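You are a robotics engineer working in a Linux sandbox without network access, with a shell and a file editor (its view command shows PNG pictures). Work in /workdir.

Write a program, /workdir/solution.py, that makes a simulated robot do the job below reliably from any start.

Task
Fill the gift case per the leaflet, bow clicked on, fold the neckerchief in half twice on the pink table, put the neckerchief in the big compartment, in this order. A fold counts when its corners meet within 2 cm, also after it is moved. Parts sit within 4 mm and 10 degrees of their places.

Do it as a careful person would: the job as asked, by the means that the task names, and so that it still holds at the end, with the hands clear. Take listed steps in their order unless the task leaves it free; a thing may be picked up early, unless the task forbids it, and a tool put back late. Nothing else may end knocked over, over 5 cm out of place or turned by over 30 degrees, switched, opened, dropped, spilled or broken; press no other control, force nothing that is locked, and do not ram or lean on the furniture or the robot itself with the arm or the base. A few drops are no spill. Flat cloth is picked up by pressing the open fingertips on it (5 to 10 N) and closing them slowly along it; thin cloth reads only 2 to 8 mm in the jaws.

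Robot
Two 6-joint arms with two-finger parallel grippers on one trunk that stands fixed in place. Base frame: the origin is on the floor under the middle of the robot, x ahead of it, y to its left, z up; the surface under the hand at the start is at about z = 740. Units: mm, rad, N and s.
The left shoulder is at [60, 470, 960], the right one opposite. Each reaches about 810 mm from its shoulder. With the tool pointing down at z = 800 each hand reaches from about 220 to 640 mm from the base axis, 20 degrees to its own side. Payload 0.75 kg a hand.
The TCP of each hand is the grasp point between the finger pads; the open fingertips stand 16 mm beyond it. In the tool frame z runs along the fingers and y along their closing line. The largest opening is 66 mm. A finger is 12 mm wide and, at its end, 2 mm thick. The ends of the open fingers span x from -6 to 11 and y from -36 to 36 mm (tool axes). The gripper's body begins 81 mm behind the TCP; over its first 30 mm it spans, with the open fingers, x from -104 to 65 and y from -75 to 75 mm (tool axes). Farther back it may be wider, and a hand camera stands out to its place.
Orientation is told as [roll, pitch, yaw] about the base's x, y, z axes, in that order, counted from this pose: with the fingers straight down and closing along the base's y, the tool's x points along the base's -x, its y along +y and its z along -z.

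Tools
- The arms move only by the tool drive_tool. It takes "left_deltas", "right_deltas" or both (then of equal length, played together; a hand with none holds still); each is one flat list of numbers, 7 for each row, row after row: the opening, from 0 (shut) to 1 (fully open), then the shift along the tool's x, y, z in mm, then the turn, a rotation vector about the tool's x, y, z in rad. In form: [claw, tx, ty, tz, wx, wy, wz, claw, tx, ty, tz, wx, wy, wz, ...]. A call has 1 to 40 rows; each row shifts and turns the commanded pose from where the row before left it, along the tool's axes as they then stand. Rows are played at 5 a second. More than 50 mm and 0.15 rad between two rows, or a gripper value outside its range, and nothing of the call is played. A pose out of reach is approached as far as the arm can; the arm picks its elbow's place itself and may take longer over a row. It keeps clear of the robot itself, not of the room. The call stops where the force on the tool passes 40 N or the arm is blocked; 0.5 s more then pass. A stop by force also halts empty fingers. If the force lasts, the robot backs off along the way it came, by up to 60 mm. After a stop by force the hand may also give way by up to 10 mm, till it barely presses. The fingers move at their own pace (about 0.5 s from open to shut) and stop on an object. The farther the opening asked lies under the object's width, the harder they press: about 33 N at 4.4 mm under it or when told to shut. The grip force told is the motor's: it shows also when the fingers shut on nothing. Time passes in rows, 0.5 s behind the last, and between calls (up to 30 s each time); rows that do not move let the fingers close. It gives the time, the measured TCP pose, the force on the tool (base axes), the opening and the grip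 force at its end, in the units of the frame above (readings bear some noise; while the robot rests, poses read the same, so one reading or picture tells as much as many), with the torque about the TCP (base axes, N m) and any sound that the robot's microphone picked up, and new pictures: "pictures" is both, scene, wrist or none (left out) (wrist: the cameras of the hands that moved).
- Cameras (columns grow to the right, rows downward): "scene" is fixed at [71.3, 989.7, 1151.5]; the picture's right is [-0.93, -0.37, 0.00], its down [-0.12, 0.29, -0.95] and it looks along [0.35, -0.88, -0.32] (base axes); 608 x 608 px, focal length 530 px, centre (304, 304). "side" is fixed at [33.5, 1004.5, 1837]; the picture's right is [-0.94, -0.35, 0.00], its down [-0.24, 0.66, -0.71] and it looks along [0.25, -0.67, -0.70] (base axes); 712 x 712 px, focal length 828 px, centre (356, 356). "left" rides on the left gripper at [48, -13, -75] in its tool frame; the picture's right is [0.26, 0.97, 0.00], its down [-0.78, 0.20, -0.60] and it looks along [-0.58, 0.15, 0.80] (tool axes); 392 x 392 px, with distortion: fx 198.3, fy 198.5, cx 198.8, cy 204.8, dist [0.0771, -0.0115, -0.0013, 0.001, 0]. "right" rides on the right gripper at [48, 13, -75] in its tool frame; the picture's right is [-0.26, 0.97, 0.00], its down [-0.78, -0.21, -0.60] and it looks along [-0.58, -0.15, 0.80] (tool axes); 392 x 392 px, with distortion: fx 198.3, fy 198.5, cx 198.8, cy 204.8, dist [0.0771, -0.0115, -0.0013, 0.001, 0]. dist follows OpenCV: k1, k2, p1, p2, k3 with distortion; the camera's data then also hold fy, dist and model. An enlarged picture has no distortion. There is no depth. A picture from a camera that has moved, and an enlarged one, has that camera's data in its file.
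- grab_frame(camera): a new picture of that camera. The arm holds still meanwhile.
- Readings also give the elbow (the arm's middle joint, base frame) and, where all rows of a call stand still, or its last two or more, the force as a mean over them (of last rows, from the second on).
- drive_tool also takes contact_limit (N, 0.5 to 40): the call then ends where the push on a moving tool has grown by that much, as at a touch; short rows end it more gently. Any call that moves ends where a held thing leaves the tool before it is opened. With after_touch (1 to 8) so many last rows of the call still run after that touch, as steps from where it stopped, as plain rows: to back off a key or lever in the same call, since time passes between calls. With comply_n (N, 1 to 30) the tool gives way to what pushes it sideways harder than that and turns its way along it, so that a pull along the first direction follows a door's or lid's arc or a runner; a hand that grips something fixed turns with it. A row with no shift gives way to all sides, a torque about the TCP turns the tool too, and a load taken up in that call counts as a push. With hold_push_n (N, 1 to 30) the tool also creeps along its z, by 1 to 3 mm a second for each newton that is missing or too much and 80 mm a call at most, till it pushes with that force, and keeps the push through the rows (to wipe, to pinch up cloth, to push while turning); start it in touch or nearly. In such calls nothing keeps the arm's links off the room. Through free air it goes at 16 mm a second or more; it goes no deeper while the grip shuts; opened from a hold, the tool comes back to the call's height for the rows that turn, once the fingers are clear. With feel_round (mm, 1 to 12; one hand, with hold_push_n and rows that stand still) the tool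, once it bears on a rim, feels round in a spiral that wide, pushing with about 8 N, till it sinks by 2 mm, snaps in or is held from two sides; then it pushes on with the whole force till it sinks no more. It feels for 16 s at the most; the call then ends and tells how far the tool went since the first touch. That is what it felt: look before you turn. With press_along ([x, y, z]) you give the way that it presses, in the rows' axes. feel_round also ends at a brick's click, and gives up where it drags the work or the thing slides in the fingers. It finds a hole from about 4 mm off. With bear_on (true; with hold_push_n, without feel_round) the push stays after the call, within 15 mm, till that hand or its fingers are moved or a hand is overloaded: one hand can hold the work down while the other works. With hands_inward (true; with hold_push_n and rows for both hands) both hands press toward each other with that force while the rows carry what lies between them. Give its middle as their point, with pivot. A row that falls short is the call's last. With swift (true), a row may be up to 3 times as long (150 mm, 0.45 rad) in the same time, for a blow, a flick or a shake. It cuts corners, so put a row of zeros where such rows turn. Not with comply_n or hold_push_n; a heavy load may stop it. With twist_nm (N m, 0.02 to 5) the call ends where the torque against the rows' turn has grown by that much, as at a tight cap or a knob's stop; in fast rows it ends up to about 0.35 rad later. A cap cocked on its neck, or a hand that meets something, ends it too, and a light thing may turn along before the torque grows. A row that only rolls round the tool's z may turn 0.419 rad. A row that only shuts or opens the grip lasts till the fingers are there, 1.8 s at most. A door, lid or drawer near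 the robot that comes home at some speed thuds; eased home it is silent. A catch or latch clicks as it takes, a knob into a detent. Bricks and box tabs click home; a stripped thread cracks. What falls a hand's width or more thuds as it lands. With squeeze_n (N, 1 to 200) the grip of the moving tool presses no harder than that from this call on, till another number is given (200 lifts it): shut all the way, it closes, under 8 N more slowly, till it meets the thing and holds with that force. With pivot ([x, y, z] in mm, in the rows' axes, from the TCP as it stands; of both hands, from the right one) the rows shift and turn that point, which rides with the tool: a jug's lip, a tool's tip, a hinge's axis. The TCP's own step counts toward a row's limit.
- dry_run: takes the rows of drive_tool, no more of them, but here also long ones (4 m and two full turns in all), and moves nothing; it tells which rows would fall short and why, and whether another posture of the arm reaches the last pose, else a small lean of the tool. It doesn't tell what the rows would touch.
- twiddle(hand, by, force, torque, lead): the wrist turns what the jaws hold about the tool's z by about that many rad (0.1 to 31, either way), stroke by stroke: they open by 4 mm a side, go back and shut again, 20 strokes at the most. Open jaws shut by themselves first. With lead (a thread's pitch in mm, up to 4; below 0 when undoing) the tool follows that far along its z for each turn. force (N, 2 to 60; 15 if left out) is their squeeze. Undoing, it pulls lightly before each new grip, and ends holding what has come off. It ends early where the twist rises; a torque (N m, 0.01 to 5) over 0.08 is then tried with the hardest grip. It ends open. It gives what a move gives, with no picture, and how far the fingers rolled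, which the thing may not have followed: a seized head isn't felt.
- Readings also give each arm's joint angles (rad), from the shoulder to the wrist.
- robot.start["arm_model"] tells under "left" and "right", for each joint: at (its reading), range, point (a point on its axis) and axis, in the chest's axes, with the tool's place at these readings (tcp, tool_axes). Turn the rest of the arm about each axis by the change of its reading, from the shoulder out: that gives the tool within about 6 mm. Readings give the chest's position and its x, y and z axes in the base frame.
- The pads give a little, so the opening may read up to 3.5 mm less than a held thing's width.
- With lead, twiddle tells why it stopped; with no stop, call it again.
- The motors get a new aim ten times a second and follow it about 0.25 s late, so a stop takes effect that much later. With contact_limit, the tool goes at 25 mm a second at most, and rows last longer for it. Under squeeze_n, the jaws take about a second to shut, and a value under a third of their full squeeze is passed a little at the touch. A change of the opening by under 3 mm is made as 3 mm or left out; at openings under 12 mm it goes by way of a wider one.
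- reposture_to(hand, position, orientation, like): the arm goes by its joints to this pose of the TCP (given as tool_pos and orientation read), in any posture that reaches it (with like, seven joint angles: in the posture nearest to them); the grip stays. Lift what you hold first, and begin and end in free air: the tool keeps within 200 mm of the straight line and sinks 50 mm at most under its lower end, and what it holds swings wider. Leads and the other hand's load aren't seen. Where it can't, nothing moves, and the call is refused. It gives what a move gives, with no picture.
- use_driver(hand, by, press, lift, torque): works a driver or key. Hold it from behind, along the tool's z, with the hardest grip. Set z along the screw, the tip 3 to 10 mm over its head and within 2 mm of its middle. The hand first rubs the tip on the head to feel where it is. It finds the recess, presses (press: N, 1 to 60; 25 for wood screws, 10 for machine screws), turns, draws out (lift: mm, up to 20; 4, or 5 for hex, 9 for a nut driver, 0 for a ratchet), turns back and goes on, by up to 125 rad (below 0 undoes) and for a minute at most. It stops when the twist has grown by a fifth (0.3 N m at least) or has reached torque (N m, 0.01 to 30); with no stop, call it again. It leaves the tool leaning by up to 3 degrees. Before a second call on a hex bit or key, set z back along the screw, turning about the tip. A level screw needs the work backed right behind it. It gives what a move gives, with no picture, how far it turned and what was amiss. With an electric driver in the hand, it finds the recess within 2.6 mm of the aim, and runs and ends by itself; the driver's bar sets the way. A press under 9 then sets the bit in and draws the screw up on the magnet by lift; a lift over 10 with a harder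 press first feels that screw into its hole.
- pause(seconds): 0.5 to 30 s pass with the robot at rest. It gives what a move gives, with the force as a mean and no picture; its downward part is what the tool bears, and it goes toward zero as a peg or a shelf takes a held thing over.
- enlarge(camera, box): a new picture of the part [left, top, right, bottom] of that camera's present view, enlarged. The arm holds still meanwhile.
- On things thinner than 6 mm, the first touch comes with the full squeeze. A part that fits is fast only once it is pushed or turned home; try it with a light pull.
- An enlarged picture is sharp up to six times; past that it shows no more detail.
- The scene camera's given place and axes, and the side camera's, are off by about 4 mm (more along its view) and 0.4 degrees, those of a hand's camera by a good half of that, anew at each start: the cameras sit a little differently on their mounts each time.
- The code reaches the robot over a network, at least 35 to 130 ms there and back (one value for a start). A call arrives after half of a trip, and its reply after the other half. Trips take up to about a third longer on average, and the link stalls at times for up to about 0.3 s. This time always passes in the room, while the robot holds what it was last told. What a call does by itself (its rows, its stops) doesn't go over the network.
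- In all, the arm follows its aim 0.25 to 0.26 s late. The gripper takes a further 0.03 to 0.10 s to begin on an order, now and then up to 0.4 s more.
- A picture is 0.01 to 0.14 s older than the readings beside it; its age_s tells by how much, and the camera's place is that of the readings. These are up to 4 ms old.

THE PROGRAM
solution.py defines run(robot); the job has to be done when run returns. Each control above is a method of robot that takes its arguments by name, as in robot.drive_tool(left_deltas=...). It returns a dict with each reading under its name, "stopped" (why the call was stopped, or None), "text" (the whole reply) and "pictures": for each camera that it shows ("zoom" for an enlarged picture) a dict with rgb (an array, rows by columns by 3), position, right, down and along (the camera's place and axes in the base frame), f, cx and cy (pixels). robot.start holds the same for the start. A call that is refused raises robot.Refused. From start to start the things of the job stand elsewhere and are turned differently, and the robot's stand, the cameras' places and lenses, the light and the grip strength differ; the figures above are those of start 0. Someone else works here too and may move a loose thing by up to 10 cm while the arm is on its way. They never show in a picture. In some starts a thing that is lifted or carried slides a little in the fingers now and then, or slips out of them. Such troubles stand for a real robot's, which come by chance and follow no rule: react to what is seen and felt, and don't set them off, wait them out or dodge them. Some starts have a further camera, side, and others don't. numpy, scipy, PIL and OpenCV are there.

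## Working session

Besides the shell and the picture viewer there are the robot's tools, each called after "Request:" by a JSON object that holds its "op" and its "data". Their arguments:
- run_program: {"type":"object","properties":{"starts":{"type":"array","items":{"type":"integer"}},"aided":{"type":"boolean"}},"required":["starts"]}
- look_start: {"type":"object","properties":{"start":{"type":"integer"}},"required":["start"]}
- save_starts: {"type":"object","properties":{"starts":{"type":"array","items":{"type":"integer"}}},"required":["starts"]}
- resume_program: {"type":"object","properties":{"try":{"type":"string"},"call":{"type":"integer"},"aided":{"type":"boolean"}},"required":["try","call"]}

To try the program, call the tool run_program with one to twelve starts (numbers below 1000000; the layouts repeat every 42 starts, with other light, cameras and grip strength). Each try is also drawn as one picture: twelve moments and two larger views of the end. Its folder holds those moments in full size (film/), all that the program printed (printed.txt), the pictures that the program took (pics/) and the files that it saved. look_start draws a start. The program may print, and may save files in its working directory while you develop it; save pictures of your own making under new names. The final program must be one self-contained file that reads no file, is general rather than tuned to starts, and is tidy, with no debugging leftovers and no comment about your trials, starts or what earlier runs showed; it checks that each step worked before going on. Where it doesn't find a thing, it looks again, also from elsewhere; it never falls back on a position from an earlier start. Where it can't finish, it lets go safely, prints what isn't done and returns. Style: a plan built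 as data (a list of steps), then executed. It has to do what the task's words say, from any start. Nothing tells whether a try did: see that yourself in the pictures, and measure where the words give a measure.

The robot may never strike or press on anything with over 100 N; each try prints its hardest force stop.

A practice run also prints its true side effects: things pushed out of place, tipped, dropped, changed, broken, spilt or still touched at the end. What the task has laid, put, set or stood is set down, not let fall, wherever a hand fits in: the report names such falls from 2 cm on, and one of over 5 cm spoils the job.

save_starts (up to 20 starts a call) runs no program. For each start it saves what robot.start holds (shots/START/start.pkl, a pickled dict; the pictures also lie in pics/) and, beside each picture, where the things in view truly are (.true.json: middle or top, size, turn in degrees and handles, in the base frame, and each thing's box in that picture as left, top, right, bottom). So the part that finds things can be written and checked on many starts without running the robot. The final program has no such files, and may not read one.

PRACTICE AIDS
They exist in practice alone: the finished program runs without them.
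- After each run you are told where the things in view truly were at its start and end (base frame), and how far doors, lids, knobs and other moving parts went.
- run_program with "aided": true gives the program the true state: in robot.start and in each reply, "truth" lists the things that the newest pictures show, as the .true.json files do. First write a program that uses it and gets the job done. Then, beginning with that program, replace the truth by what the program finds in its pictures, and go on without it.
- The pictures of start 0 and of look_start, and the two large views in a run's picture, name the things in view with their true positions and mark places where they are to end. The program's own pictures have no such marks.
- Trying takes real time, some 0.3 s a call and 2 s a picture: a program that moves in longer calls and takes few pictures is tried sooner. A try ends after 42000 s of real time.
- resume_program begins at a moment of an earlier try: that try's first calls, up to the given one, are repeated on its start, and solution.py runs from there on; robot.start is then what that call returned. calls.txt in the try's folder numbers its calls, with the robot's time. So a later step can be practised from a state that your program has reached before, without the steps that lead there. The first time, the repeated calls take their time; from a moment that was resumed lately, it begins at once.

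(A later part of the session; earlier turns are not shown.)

```bash
cd /workdir; ls; wc -l src/*; cat src/s1_geometry.py src/s5_arm.py
```

```text
exp
pics
runs
shots
solution.py
src
start0
tmp
tools
  183 src/dev.py
  110 src/s1_geometry.py
  149 src/s2_shapes.py
  125 src/s3_belief.py
  324 src/s4_vision.py
  124 src/s5_arm.py
  124 src/s6_world.py
  101 src/s7_routes.py
  144 src/s8_parts.py
  299 src/s9_assembly.py
   43 src/sa_cloth.py
   38 src/sz_plan.py
 1764 total
"""Fill the gift case, fold the neckerchief twice and lay it in the big compartment.

All things are known by shape and colour only.  Their places, and the errors of the arms and
cameras, are estimated together from outlines in the pictures.  Units: mm, rad, N.
"""
import copy
import functools
import itertools

import cv2
import numpy as np
from numpy.linalg import inv, norm
from scipy.spatial import ConvexHull
from scipy.spatial.transform import Rotation

# ---------------------------------------------------------------------------------------------
# Geometry and kinematics
# ---------------------------------------------------------------------------------------------

TABLE_Z = 740.0
UP = np.array([0.0, 0.0, 1.0])
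TOOL_DOWN = np.diag([-1.0, 1.0, -1.0, 1.0])
FINGERTIP = np.array([4.5, 0.0, 16.0])
FULL_OPENING = 66.0

SHOULDERS = {"left": np.array([60.0, 470.0, 960.0]), "right": np.array([60.0, -470.0, 960.0])}
LINKS = np.array([[0, 0, 0], [0, 0, 0], [59.5, 0, 300], [0, 0, 0], [0, 0, 300], [0, 0, 199.75]])
AXES = np.eye(3)[[2, 1, 1, 2, 1, 2]]
JOINT_MIN = np.array([-3.05, -1.81, 0.45, -3.05, 0.15, -3.05])
JOINT_MAX = np.array([3.05, 1.22, 2.9, 3.05, 2.19, 3.05])


class Trouble(Exception):
    """A step did not work out."""


def frame(shift=(0, 0, 0), turn=(0, 0, 0)):
    pose = np.eye(4)
    pose[:3, :3] = cv2.Rodrigues(np.array(turn, float))[0]
    pose[:3, 3] = shift
    return pose


def yawed(angle):
    return frame(turn=(0, 0, angle))


def raised(pose, height):
    return frame((0, 0, height)) @ pose


def apply(pose, points):
    return np.asarray(points, float) @ pose[:3, :3].T + pose[:3, 3]


def turn_of(pose):
    return Rotation.from_matrix(pose[:3, :3]).as_rotvec()


def heading(vector):
    return np.arctan2(vector[1], vector[0])


def unit(vector):
    return vector / (norm(vector, axis=-1, keepdims=True) + 1e-12)


def between(start, end, count):
    """Evenly spaced poses after start, up to end."""
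    shift, turn = end[:3, 3] - start[:3, 3], turn_of(inv(start) @ end)
    return [frame(shift * k / count) @ start @ frame(turn=turn * k / count) for k in range(1, count + 1)]


def line(start, end, step, turn_step=0.1):
    shift, turn = end[:3, 3] - start[:3, 3], turn_of(inv(start) @ end)
    return between(start, end, int(max(norm(shift) / step, norm(turn) / turn_step)) + 1)


def link_frames(side, joints):
    frames = [frame(SHOULDERS[side])]
    for link, axis, angle in zip(LINKS, AXES, joints):
        frames.append(frames[-1] @ frame(link, axis * angle))
    return frames[1:]


def joints_for(side, pose):
    """Elbow-up joint angles for a tool pose; beyond reach the arm comes out straight."""
    wrist = pose[:3, 3] - LINKS[5, 2] * pose[:3, 2] - SHOULDERS[side]
    upper, fore, crank = norm(LINKS[2]), LINKS[4, 2], np.arctan2(LINKS[2, 0], LINKS[2, 2])
    bend = np.arccos(np.clip((wrist @ wrist - upper ** 2 - fore ** 2) / (2 * upper * fore), -1, 1))
    waist = heading(wrist)
    shoulder = (np.arctan2(norm(wrist[:2]), wrist[2]) - crank
                - np.arctan2(fore * np.sin(bend), upper + fore * np.cos(bend)))
    elbow = bend + crank
    rest = (yawed(waist) @ frame(turn=(0, shoulder + elbow, 0))).T @ pose
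    return np.array([waist, shoulder, elbow, heading(rest[:, 2]), np.arccos(np.clip(rest[2, 2], -1, 1)),
                     np.arctan2(rest[2, 1], -rest[2, 0])])


def joint_axes(frames):
    return np.array([f[:3, :3] @ axis for f, axis in zip(frames, AXES)]), np.array([f[:3, 3] for f in frames])


def gravity_torques(frames):
    axes, origins = joint_axes(frames)
    torques = np.zeros(6)
    for link, mass, centre in ((1, 0.8, (20, 0, 220)), (3, 0.7, (0, 0, 170)), (5, 0.9, (-10, 0, -110))):
        arms = apply(frames[link], centre) - origins
        torques[:link + 1] += (9.81e-3 * mass * (arms[:, 0] * axes[:, 1] - arms[:, 1] * axes[:, 0]))[:link + 1]
    return torques


# ---------------------------------------------------------------------------------------------
# Moving an arm
# ---------------------------------------------------------------------------------------------

class Arm:
    """Drives one soft arm: each joint is aimed past its goal by its sag and its friction."""
    SAG = np.array([0, -0.0025, -0.0015, -0.024, -0.005, 0])
    PLAY = np.array([0.0018, 0.0023, 0.001, 0.0024, 0.003, 0.0025])
    PLAY_PER_LOAD = np.array([0, 0.0015, 0.0013, 0, 0.004, 0])
    GIVE = 0.0028  # rad for each N m

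    def __init__(self, robot, belief, side):
        self.robot, self.side, self.tool = robot, side, Tool(belief, side)
        self.hand = Node(belief, self.tool, np.eye(4), np.zeros(6), name=side + " hand")
        self.grip, self.bias, self.held, self.heard = FULL_OPENING, np.zeros(6), None, ""
        self.read(robot.start)
        self.command = self.tool.joints

    def read(self, reply):
        if self.hand.shape is None or abs(reply[self.side + "_opening"] - self.tool.opening) > 0.05:
            self.hand.shape = fingers(reply[self.side + "_opening"])
        self.tool.read(reply)
        self.force = np.array(reply[self.side + "_ft_force"])
        self.heard += str(reply.get("heard", ""))

    def pose(self):
        return self.tool.pose()

    def shapes(self):
        frames = self.tool.frames()
        return [(shape, frames[link]) for link, shape in [*ARM_SHAPES.items(), (5, self.hand.shape)]]

    def tip(self):
        return apply(self.pose(), FINGERTIP)

    def reaches(self, pose, margin=0.03):
        joints = self.tool.readings_at(pose)
        return bool((joints > JOINT_MIN + margin).all() and (joints < JOINT_MAX - margin).all())

    def friction(self, joints):
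        """The middle and half the width of the band of commands in which the joints stay there."""
        load = gravity_torques(link_frames(self.side, joints))
        return joints + self.bias + self.SAG * load, self.PLAY + self.PLAY_PER_LOAD * abs(load)

    def aims(self, path):
        """Commands that first take up the play and then lead the joints along the path."""
        middle, play = self.friction(self.tool.joints)
        lead, last, aims = np.clip((self.command - middle) / play, -1, 1), self.tool.joints, []
        for joints in path:
            lead = np.clip(lead + (joints - last) / 0.001, -1, 1)
            if not aims:
                aims.append(middle + 0.8 * lead * play)
            middle, play = self.friction(joints)
            aims.append(middle + lead * play)
            last = joints
        return np.clip(aims, JOINT_MIN - 0.1 * (JOINT_MIN > 0), JOINT_MAX)

    def follow(self, path, grips=None, learn=0.0, **options):
        """Runs through joint readings; learn is how much of the final miss goes into the bias."""
        drive({self: path}, {self: grips}, **options)
        self.bias = np.clip(self.bias + learn * (path[-1] - self.tool.joints), -0.025, 0.025)

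    def move(self, pose, step=8.0, learn=0.0, **options):
        """Goes in a straight line, by step mm a row."""
        self.follow([self.tool.readings_at(p) for p in line(self.pose(), pose, step)], learn=learn, **options)

    def settle(self, pose, tolerance=1.2, point=FINGERTIP, height=4.5):
        """Lines the point of the tool up over its goal.  It sinks with each try, to keep the play on one side."""
        for attempt in range(5):
            goal = within_reach(self, raised(pose, height * (1 - attempt / 4)))
            self.move(goal, learn=0.5 if attempt else 0.75)
            miss = apply(self.pose(), point) - apply(goal, point)
            if norm(miss * (1, 1, 0.5)) < tolerance * (1 + attempt / 5):
                break
        note("settle", attempt, miss, turn_of(self.pose() @ inv(goal)) * 1e3)  # DEV

    def push(self, force, path=None):
        """Pushes on what the hand touches with the given force, and keeps that up along the poses of a path."""
        def bent(joints, share=1.0):
            frames = link_frames(self.side, joints)
            axes, origins = joint_axes(frames)
            return joints + share * self.GIVE * np.cross(axes, frames[-1][:3, 3] - origins) @ force / 1000

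        if path is None:
            self.follow([bent(self.tool.joints, share) for share in (0.4, 0.7, 1, 1)])
        else:
            self.follow([bent(self.tool.readings_at(pose)) for pose in path])

    def set_grip(self, opening, **options):
        self.grip = opening
        self.read(self.robot.drive_tool(**{self.side + "_deltas": [opening / FULL_OPENING] + [0] * 6}, **options))

    def resync(self):
        """Makes the robot's commanded pose equal to ours again; in free air only."""
        self.command = np.clip(self.friction(self.tool.joints)[0], JOINT_MIN, JOINT_MAX)
        pose = link_frames(self.side, self.command)[-1]
        angles = Rotation.from_matrix((pose @ TOOL_DOWN)[:3, :3]).as_euler("xyz")
        self.read(self.robot.reposture_to(hand=self.side, position=pose[:3, 3].tolist(), orientation=angles.tolist()))


def drive(paths, grips, **options):
    """Plays equally long joint paths on one or both arms, with an opening for each step if given."""
    rows = {arm: [] for arm in paths}
    for k, aims in enumerate(zip(*[arm.aims(path) for arm, path in paths.items()])):
        legs = [[link_frames(arm.side, joints)[-1] for joints in (arm.command, aim)] for arm, aim in zip(paths, aims)]
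        count = max(len(line(*leg, 48, 0.145)) for leg in legs)
        for arm, aim, (start, end) in zip(paths, aims, legs):
            arm.command = aim
            if k and grips.get(arm) is not None:
                arm.grip = grips[arm][k - 1]
            shift, turn = (inv(start) @ end)[:3, 3] / count, turn_of(inv(start) @ end) / count
            rows[arm] += [[arm.grip / FULL_OPENING, *apply(frame(turn=-turn * i), shift), *turn] for i in range(count)]
    for first in range(0, len(rows[arm]), 40):
        reply = arm.robot.drive_tool(**{a.side + "_deltas": np.ravel(rows[a][first:first + 40]).tolist() for a in rows},
                                     **options)
        for moved in rows:
            moved.read(reply)
            record(moved, paths[moved], reply)  # DEV
        if reply["stopped"] or "now the measured one" in reply["text"]:
            for moved in rows:
                moved.command = moved.tool.joints
            raise Trouble("the arm was stopped")
```

```bash
cd /workdir; cat src/s6_world.py src/s7_routes.py src/sa_cloth.py src/sz_plan.py src/dev.py; cat tools/b.sh tools/o.sh
```

```text
# ---------------------------------------------------------------------------------------------
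# The workplace as the robot knows it
# ---------------------------------------------------------------------------------------------

def surface_points(shape, spacing):
    """Points along all edges of a shape."""
    starts, ends = shape.points[shape.edges[:, 0]], shape.points[shape.edges[:, 1]]
    points = np.vstack([np.linspace(a, b, int(norm(b - a) / spacing) + 2) for a, b in zip(starts, ends)])
    return points[np.unique((points / (spacing / 2)).round(), axis=0, return_index=True)[1]]


ARM_POINTS = {link: surface_points(ARM_SHAPES[link], 18) for link in (3, 5)}
FINGER_POINTS = surface_points(fingers(20), 9)


def hand_at(tip, yaw, lean=0.0, towards=None):
    """A tool pose by its fingertips' place; with lean they point out along the heading towards."""
    towards = yaw if towards is None else towards
    return frame(tip, (0, 0, towards)) @ frame(turn=(0, -lean, 0)) @ yawed(yaw - towards) @ TOOL_DOWN @ frame(-FINGERTIP)


class World:
    def __init__(self, robot):
        self.robot, self.belief, self.dice = robot, Belief(), np.random.default_rng(0)
        self.arms = {side: Arm(robot, self.belief, side) for side in SHOULDERS}
        self.cameras, self.balances, self.first_views = {}, {}, {}
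        self.case, self.racks, self.parts, self.things = None, [], [], []
        for name, picture in robot.start["pictures"].items():
            self.add_camera(name, picture)
        self.fixed_cameras = [name for name in self.cameras if name not in self.arms]

    def add_camera(self, name, picture):
        axes = Rotation.from_matrix(np.array([picture[key] for key in ("right", "down", "along")]).T)
        pose = frame(picture["position"], axes.as_rotvec())
        if name in self.arms:
            tool = self.arms[name].tool
            camera = Node(self.belief, tool, inv(tool.pose()) @ pose, (2.5, 2, 3.5, 0.004, 0.004, 0.004), name=name)
        else:
            camera = Node(self.belief, None, pose, (6, 6, 6, 0.006, 0.006, 0.006), name=name)
        view = View(picture, camera)
        pixels = view.project(block(np.arange(230, 700, 10), np.arange(-450, 450, 10), [TABLE_Z]))
        colours = sample(view.rgb, pixels[view.shows(pixels)][None])[0]
        pink = (abs(tint(colours) - COLOURS["table"][0]) < (0.13, 0.18, 0.6)).all(1)
        self.cameras[name] = camera
        self.balances[name] = TABLE_RGB / np.median(colours[pink], 0) if pink.sum() > 50 else np.ones(3)
        self.first_views[name] = View(picture, camera, self.balances[name], self.arm_shapes())

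    def add(self, name, shape):
        return Node(self.belief, None, np.eye(4), np.zeros(6), shape, name)

    def scene(self, without=None):
        """The things on the table and the furniture, as (shape, pose)."""
        return [(TABLE, np.eye(4)), (STAND, np.eye(4))] + [(node.shape, node.pose()) for node in self.things
                                                           if node is not without]

    def arm_shapes(self):
        return [entry for arm in self.arms.values() for entry in arm.shapes()]

    def develop(self, name, picture):
        """A view in which the known things have their usual brightness."""
        view = View(picture, self.cameras[name], self.balances[name], self.arm_shapes())
        pixels = view.grid(24)
        colours, tints = cast(view, self.scene() + view.arms, pixels)[3], sample(view.tints, pixels[None])[0]
        excess = [0.0] * 10
        for colour, weight in (("table", 4), ("cream", 2), ("rack", 1), ("wood", 1), ("purple", 1)):
            misses = tints[colours == colour] - COLOURS[colour][0]
            excess += list(misses[norm(misses[:, :2], axis=1) < 0.12, 2]) * weight
        return View(picture, view.camera, self.balances[name] * np.exp(-1.1 * np.median(excess)), view.arms)

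    def picture(self, name, points=None):
        """A new view from a camera, enlarged round the given points; None if it can't show them."""
        camera, whole = self.cameras[name], self.first_views[name]
        if points is None:
            return self.develop(name, self.robot.grab_frame(camera=name)["pictures"][name])
        pixels = whole.project(apply(whole.pose @ inv(camera.pose()), points))
        if not whole.shows(pixels).any():
            return None
        pixels = np.clip(pixels, 0, whole.size)
        width = int(np.clip(np.ptp(pixels, axis=0).max() * 1.1 + 16, whole.size[0] / 6, whole.size.min()))
        corner = np.clip((pixels.min(0) + pixels.max(0) - width) / 2, 0, whole.size - width).astype(int)
        reply = self.robot.enlarge(camera=name, box=[*corner.tolist(), *(corner + width).tolist()])
        return self.develop(name, reply["pictures"]["zoom"])

    def pictures(self, arm, points=None):
        views = [self.picture(name, points) for name in self.fixed_cameras + [arm.side]]
        return [view for view in views if view]

    def fit(self, views, node, need=0.5):
        return fit(views, node, self.scene(node), self.dice, need)

    def choose(self, node, views, guesses, enough=np.inf):
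        """Keeps the best confirmed of the guesses (bonus, pose or None for the present one, spread)."""
        before = best = (UNSEEN + 0.08, self.belief.mean, self.belief.cov, node.parent, node.anchor)
        for bonus, pose, spread in guesses:
            self.belief.mean, self.belief.cov = before[1].copy(), before[2].copy()
            node.parent, node.anchor = before[3:]
            if pose is None:
                node.loosen(spread)
            else:
                node.put(None, pose, spread)
            merit = bonus + self.fit(views, node, 0)
            note("candidate", node.name, node.pose()[:3, 3], bonus, merit - bonus)  # DEV
            if merit > best[0]:
                best = (merit, self.belief.mean, self.belief.cov, node.parent, node.anchor)
            if best[0] > enough:
                break
        _, self.belief.mean, self.belief.cov, node.parent, node.anchor = best
        return best is not before

    def identify(self, node, views, candidates, spread):
        """Puts the node at one of the candidates (score, pose), if the views confirm it."""
        guesses = [(0.5 * score - 0.05, pose, spread) for score, pose in candidates
                   if score > max(0.04, 0.5 * candidates[0][0])]
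        found = self.choose(node, views, guesses)
        if found and node not in self.things:
            self.things.append(node)
        return found

    def track(self, node, views, spread, scales=(1, 4, 4, 12)):
        """Measures a node again that has likely moved by the spread, but maybe by much more."""
        return self.choose(node, views, [(-0.03 * np.log(scale), None, np.multiply(spread, scale))
                                         for scale in scales], 0.7)


# ---------------------------------------------------------------------------------------------
# Finding a way
# ---------------------------------------------------------------------------------------------

class Room:
    """What one arm has to keep clear of."""

    def __init__(self, world, arm, ignore=(), parked=False):
        self.arm = arm
        solids = [(TABLE, np.eye(4)), (STAND, np.eye(4))]
        solids += [(node.shape, node.pose()) for node in world.things if node not in ignore and node is not arm.held]
        solids += [entry for other in world.arms.values() if other is not arm and not parked for entry in other.shapes()]
        self.solids = [(shape, inv(pose)) for shape, pose in solids]

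    def gap(self, points, enough=30.0):
        gap = enough
        for shape, inverse in self.solids:
            local = apply(inverse, points)
            local = local[((local > shape.low - gap) & (local < shape.high + gap)).all(1)]
            if len(local):
                gap = min(gap, shape.distances(local).min())
        return gap

    def arm_gap(self, pose):
        frames = link_frames(self.arm.side, joints_for(self.arm.side, pose))
        return self.gap(np.vstack([apply(frames[link], points) for link, points in ARM_POINTS.items()]))


def finger_points(opening):
    return FINGER_POINTS + np.sign(FINGER_POINTS) * (0, opening / 2 - 10, 0)


def within_reach(arm, pose):
    """The pose, shifted level towards or away from the shoulder as little as it takes."""
    outwards = unit((pose[:3, 3] - LINKS[5, 2] * pose[:3, 2] - SHOULDERS[arm.side]) * (1, 1, 0))
    for shift in sorted(range(-400, 200, 5), key=abs):
        if arm.reaches(frame(outwards * shift) @ pose):
            return frame(outwards * shift) @ pose
    raise Trouble("out of reach")


def upright_hand(arm, tip, yaw, margin=0.08):
    """The least leaning pose that brings the fingertips there."""
    for lean in np.arange(0, 1.15, 0.04):
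        pose = hand_at(tip, yaw, lean, heading(tip - SHOULDERS[arm.side]))
        if arm.reaches(pose, margin):
            return pose
    return None


def route(arm, goal, load, height, tuck):
    """Poses that lift the load to the height, swing it over, tucked in by so many mm, and lower it."""
    def lifted(pose):
        return raised(pose, max(0, TABLE_Z + height - apply(pose, load)[:, 2].min()))

    start = arm.pose()
    ends = [within_reach(arm, lifted(pose)) for pose in (start, goal)]
    first, last = (joints_for(arm.side, pose) for pose in ends)
    count = int(max(norm(ends[1][:3, 3] - ends[0][:3, 3]) / 35, abs(last - first).max() / 0.13, tuck / 12)) + 1
    swing = []
    for share in np.arange(1, count) / count:
        pose = link_frames(arm.side, first + (last - first) * share)[-1]
        inwards = unit((SHOULDERS[arm.side] - pose[:3, 3]) * (1, 1, 0))
        swing.append(within_reach(arm, lifted(frame(inwards * tuck * np.sin(np.pi * share)) @ pose)))
    return line(start, ends[0], 22) + swing + ends[1:] + line(ends[1], goal, 18)


def travel(world, arm, goal):
    """Takes the hand to the goal, over and round whatever is in the way."""
    room, load = Room(world, arm), finger_points(max(arm.grip, arm.tool.opening))
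    if arm.held:
        load = np.r_[load, apply(arm.held.local(), surface_points(arm.held.shape, 12))]

    def clearance(pose):
        return min(room.gap(apply(pose, load)), room.arm_gap(pose))

    wanted, routes = min(14, clearance(arm.pose()) - 1, clearance(goal) - 1), []
    lowest = 0 if norm((goal - arm.pose())[:2, 3]) < 20 else 62
    for tuck, height in itertools.product((0, 70, 140), (lowest, 90, 118, 170)):
        poses = route(arm, goal, load, height, tuck)
        routes.append((min(map(clearance, poses)), poses))
        if routes[-1][0] >= wanted:
            break
    gap, poses = max(routes, key=lambda entry: entry[0])
    if gap < min(wanted, 3) - 2:
        raise Trouble("no free way for the arm")
    arm.follow([arm.tool.readings_at(pose) for pose in poses])


def park(world, arm):
    rest = hand_at(SHOULDERS[arm.side] * (1, 1.25, 1) + (250, 0, 0), 0)
    if norm(arm.pose()[:3, 3] - rest[:3, 3]) > 60:
        travel(world, arm, rest)


def make_way(world, arm):
    for other in world.arms.values():
        if other is not arm:
            park(world, other)


# ---------------------------------------------------------------------------------------------
# Handling cloth.  The next crease always runs along the y axis of the cloth's frame.
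# ---------------------------------------------------------------------------------------------

def on_top(pose, height=0.0):
    """The tool pose with its lowest fingertip so high over the table."""
    return raised(pose, TABLE_Z + height - apply(pose, FINGER_POINTS)[:, 2].min())


def crease_hand(arm, reach, lean):
    """In the cloth's frame: the hand that closes across the crease, so far out on its own side."""
    side = np.sign(SHOULDERS[arm.side][1])
    return raised(on_top(hand_at((0, side * reach, 0), -side * QUARTER, lean)), -TABLE_Z)


def glide(goals, step=12.0):
    """Moves the hands together, in straight lines, to their goals."""
    count = max(len(line(arm.pose(), goal, step)) for arm, goal in goals.items())
    drive({arm: [arm.tool.readings_at(p) for p in between(arm.pose(), goal, count)] for arm, goal in goals.items()}, {})


def press_on(arm, pose, force):
    arm.settle(raised(pose, 6), 1.5)
    arm.move(raised(pose, -0.5), step=3)
    arm.push(-force * UP)
    arm.tool.feel_height(arm.tip(), (on_top(arm.pose(), 0.7) - arm.pose())[2, 3])
    note("touch", arm.side, (arm.pose() - pose)[:3, 3], turn_of(inv(pose) @ arm.pose()) * 1e3, arm.force)  # DEV


def slide(world, cloth, goal, force=2.0):
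    """Moves the cloth over the table, with the open fingertips pressed on its middle."""
    arm, start = world.arms["right"], cloth.pose()
    hands = [raised(on_top(hand_at((0, 0, 0), yaw)), -TABLE_Z) for yaw in spins(8)]
    hand = min(hands, key=lambda hand: strain(arm, start @ hand, 30) + strain(arm, goal @ hand, 30))
    arm.grip = FULL_OPENING
    travel(world, arm, raised(start @ hand, 30))
    press_on(arm, start @ hand, force)
    arm.push(-force * UP, [pose @ hand for pose in line(start, goal, 6, 0.05)])
    note("slid", (arm.pose() - goal @ hand)[:3, 3], turn_of(inv(goal @ hand) @ arm.pose()) * 1e3, arm.force)  # DEV
    arm.move(raised(arm.pose(), 30))
    cloth.put(None, goal, on_table(6, 0.08))


# ---------------------------------------------------------------------------------------------
# The plan
# ---------------------------------------------------------------------------------------------

CELL_X = -108.25
INTO_SLOTS = [(0, 0, 34), (0, 0, 21)]
ALONG_DIVIDER = [(-3, 0, 41), (-3, 0, 35), (1.4, 0, 33.5), (1.4, 0, 26), (0, 0, 21)]
INTO_CELL = [(0, 0, 42), (0, 0, 10)]
PLAN = [
    ("look round", survey, ()),
    ("draw the case near", draw_case_near, ()),
    ("long divider", fit_part, (LONG, Place((-79, 0, FLOOR + 19), QUARTER, INTO_SLOTS, (1.5, 2.5)))),
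    *[("short divider", fit_part, (SHORT, Place((CELL_X, y, FLOOR + 19), 0, ALONG_DIVIDER, (0, 1.3))))
      for y in (-50, 0, 50)],
    ("incense box", fit_part, (INCENSE, Place((CELL_X, -75.5, FLOOR + 39), 0, INTO_CELL))),
    ("soap box", fit_part, (SOAP, Place((CELL_X, 75.5, FLOOR + 39), 0, INTO_CELL))),
    ("amber oil bottle", fit_part, (AMBER, Place((CELL_X, -25, FLOOR + 45), 0, INTO_CELL))),
    ("rose water bottle", fit_part, (ROSE, Place((CELL_X, 25, FLOOR + 45), 0, INTO_CELL))),
    ("greeting card", fit_part,
     (GREETING, Place((PIN_X, CLIP_Y, RIM + 23), QUARTER, [(0, 0, 16), (0, 0, 5)], (1.5, 0)))),
    ("bow", fit_part, (RIBBON, Place((PIN_X, 0, RIM + 12), 0, [(0, 0, 11), (0, 0, 2)], (1.5, 1.5), clicks=True))),
]
TRIES = 6


def carry_out(world, name, action, arguments):
    """Repeats a step till its own checks pass; tells whether they did."""
    for _ in range(TRIES):
        try:
            let_go(world)
            action(world, *arguments)
            return True
        except (Trouble, world.robot.Refused) as trouble:
            print(f"{name}: {trouble}")
            note("TROUBLE", trouble)  # DEV
    return False


import contextlib, pickle, time, os, traceback
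np.set_printoptions(precision=2, suppress=True, linewidth=200)
DEV = dict(n=0, t=0.0, moves=[], draw=True, dir='.', last=None)


def note(*words):
    print('%.0f' % DEV['t'], *[('%.2f' % w if isinstance(w, (float, np.floating)) else w.round(1) if isinstance(w, np.ndarray) and w.dtype.kind == 'f' else w) for w in words])


def record(arm, path, reply):
    DEV['t'] = reply['time_s']
    DEV['moves'].append((arm.side, np.array(path), arm.command.copy(), arm.tool.joints.copy(), arm.bias.copy(), arm.force.copy(), reply['time_s']))
    if reply['stopped'] or 'short' in reply['text'] or 'measured one' in reply['text']:
        note('STOP', reply['stopped'], [l for l in reply['text'].split('\n') if not l.startswith(('left_', 'right_', 'chest', 'time'))])


def trace(view, node, outline, share):
    if not DEV['draw']:
        return
    if not hasattr(view, 'im'):
        DEV['n'] += 1
        view.id = DEV['n']
        view.im = np.clip(view.rgb[..., ::-1], 0, 255).astype(np.uint8).copy()
        view.k = 0
    if len(outline) >= 12:
        view.pose = view.camera.pose()
        off, q = outline.match(2)
        for u, g in zip(outline.pixels, q):
            cv2.circle(view.im, tuple(np.round(u * 16).astype(int)), 6, (0, 255, 0) if g > 0.25 else (255, 255, 0), -1, cv2.LINE_AA, 4)
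        view.k += 1
        cv2.putText(view.im, '%s %.2f' % (node.name, share), (3, 14 + 12 * view.k), 0, 0.4, (255, 255, 255), 1)
    cv2.imwrite('%s/v%03d_%s.jpg' % (DEV['dir'], view.id, view.camera.name), view.im, [1, 92])


class Recorder:
    def __init__(self, robot):
        self.robot, self.start, self.Refused, self.log, self.truth = robot, robot.start, robot.Refused, [('start', {}, robot.start)], {}

    def __getattr__(self, name):
        def call(**k):
            r = getattr(self.robot, name)(**k)
            self.log.append((name, k, r))
            if r.get('truth'):
                new = {t['name'] for t in r['truth']}
                same = DEV.get('truth_t') == DEV['t']
                DEV['truth'] = r['truth'] + [t for t in DEV.get('truth') or [] if t['name'] not in new or (same and t['centre'] not in [u.get('centre') for u in r['truth']] if 'centre' in t else False)]
                DEV['truth_t'] = DEV['t']
            return r
        return call


def devrun(main):
    def go(robot):
        rec = Recorder(robot)
        with contextlib.redirect_stdout(open('out.txt', 'w', buffering=1)):
            try:
                t = time.time()
                main(rec)
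            except Exception:
                print(traceback.format_exc())
            finally:
                print('real', time.time() - t, 'cpu', time.process_time())
                pickle.dump(DEV['moves'], open('moves.pkl', 'wb'))
                pickle.dump(DEV.get('shots'), open('shots.pkl', 'wb'))
                pickle.dump([(n, k, {a: ({c: {d: e for d, e in p.items() if d != 'rgb'} for c, p in b.items()} if a == 'pictures' else b) for a, b in r.items()}) for n, k, r in rec.log], open('log.pkl', 'wb'))
    return go


def compare(world, names=None):
    tr = DEV.get('truth') or []
    c = [t for t in tr if t['name'] == 'gift case']
    if not c:
        return
    M = frame((*c[0]['centre'][:2], 740), (0, 0, np.radians(c[0]['yaw'] + 90))) @ inv(world.case.pose())
    out = []
    for p in world.things:
        T = M @ p.pose()
        ts = [t for t in tr if t['name'] == p.name]
        if names and (p.name not in names or p is not next(x for x in world.parts if x.name == p.name and not x.place)):
            continue
        if ts:
            t = min(ts, key=lambda t: norm(T[:3, 3] - t['centre']))
            n = 360 / getattr(getattr(p, 'kind', None), 'symmetry', 4)
            out.append('%s %s %.0f' % (p.name[:5], (T[:3, 3] - t['centre']).round(1), 0 if n < 20 else (np.degrees(heading(T[:, 0])) - t.get('yaw', 0) + 45) % 90 - 45))
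        else:
            out.append('%s @%s %.0f' % (p.name[:7], T[:3, 3].round(), np.degrees(heading(T[:, 0]))))
    note('ERR', '; '.join(out), 'MISSING', [p.name for p in world.parts if p not in world.things])


def snap(world):
    nodes = list(world.cameras.values()) + [a.hand for a in world.arms.values()] + [world.case] + world.racks + world.parts
    nodes += [n for n in world.things if n not in nodes]
    nodes = [n for n in nodes if isinstance(n, Node)]
    ref = lambda p: None if p is None else p.side if isinstance(p, Tool) else nodes.index(p)
    shapes = {id(v): k for k, v in globals().items() if isinstance(v, Shape)}
    kinds = {id(v): k for k, v in globals().items() if isinstance(v, Kind)}
    places = [a[1] for _, _, a in PLAN if len(a) == 2]
    return dict(mean=world.belief.mean.copy(), cov=world.belief.cov.astype(np.float64), t=DEV['t'], truth=DEV.get('truth'),
                nodes=[dict(name=n.name, parent=ref(n.parent), anchor=n.anchor, slots=n.slots, shape=shapes.get(id(n.shape)), kind=kinds.get(id(getattr(n, 'kind', None))),
                            place=places.index(n.place) if getattr(n, 'place', None) in places else None, thing=n in world.things) for n in nodes],
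                arms={s: (a.tool.joints, 0, a.tool.opening, a.grip, ref(a.held) if isinstance(a.held, Node) else None) for s, a in world.arms.items()})


def _develop(self, name, picture, old=World.develop):
    view = old(self, name, picture)
    view.shot = dict(call=len(getattr(self.robot, 'log', [])) - 1, camera=name, fits=[])
    DEV.setdefault('shots', []).append(view.shot)
    view.shot['state'] = snap(self)
    return view


def _fit(self, views, node, *a, old=World.fit, **k):
    for view in views:
        if hasattr(view, 'shot') and not view.shot['fits']:
            view.shot['state'] = snap(self)
    share = old(self, views, node, *a, **k)
    for view in views:
        if hasattr(view, 'shot'):
            view.shot['fits'].append((int(node.slots[0]), node.name, share))
    return share


World.develop, World.fit = _develop, _fit


def true_misfit(part, place):
    tr = DEV.get('truth') or []
    c = [t for t in tr if t['name'] == 'gift case']
    ts = [t for t in tr if t['name'] == part.name]
    if not c or not ts:
        return None
    M = inv(frame((*c[0]['centre'][:2], 740), (0, 0, np.radians(c[0]['yaw'] + 90))))
    t = min(ts, key=lambda t: norm(apply(M, t['centre']) - place.local[:3, 3]))
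    return '%s yaw %s tilt %s case %s %s' % ((apply(M, t['centre']) - place.local[:3, 3]).round(1), t['yaw'], t.get('tilt'), c[0]['centre'][:2], c[0]['yaw'])


def all_steps(robot, first=0, last=99):
    world = DEV['world'] = World(robot)
    for name, f, a in PLAN[:2] + PLAN[max(first, 2):last]:
        note('STEP', name)
        if not carry_out(world, name, f, a):
            return note('FAILED', name)


def see(world, tag='', cams=None, r=None):
    """dev: true corners, and a zoomed picture round them"""
    c = DEV.get('corners')
    pts = None if c is None else np.r_[c + 60, c - 60, [a.tip() for a in world.arms.values() if norm(a.tip() - c.mean(0)) < 330] or c] if r is None else r
    for cam in cams or world.fixed_cameras[-1:]:
        v = world.picture(cam, pts)
        DEV['k'] = DEV.get('k', 0) + 1
        cv2.imwrite('c%02d_%s.jpg' % (DEV['k'], tag), np.clip(v.rgb[..., ::-1], 0, 255).astype(np.uint8))
    t = [t for t in DEV.get('truth') or [] if t['name'] == 'neckerchief']
    if t:
        t = t[0]
        c = DEV['corners'] = np.array(t['own_corners'], float)
        note('SEE', tag, (c - (0, 0, 740)).astype(int).tolist(), t.get('lies_open'), t['top_z'] - 740, [a.tool.opening for a in world.arms.values()], {k: v for k, v in t.items() if k not in ('name', 'centre', 'corners', 'top_z', 'own_corners', 'lies_open', 'box')})
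        return c


def variant():
    for k in range(99):
        try:
            os.mkdir('/workdir/tmp/var/%d' % k)
            note('VARIANT', k)
            return k
        except FileExistsError:
            pass


def grips(world, arms, gs, **k):
    r = world.robot.drive_tool(**{a.side + '_deltas': [v for g in gs for v in (g / 66, *[0] * 6)] for a in arms}, **k)
    for a in arms:
        a.read(r)
        a.grip = gs[-1]


def top(world, cam='right'):
    t = [t for t in world.robot.grab_frame(camera=cam)['truth'] if t['name'] == 'neckerchief'][0]
    DEV['corners'] = np.array(t['own_corners'], float)
    return int(t['top_z'] - 740)
# build dev solution with a main from stdin
rm -rf tmp/var; mkdir tmp/var; cat src/s*.py src/dev.py > solution.py; cat >> solution.py; echo 'run = devrun(main)' >> solution.py; python3 -c "exec(open('solution.py').read())"
n=$(ls runs | tail -1 | cut -d_ -f1); for d in runs/${n}_*; do echo == $d; grep -E "$1" $d/out.txt | cut -c1-${2:-400}; grep -A30 Traceback $d/out.txt | tail -8; done
```

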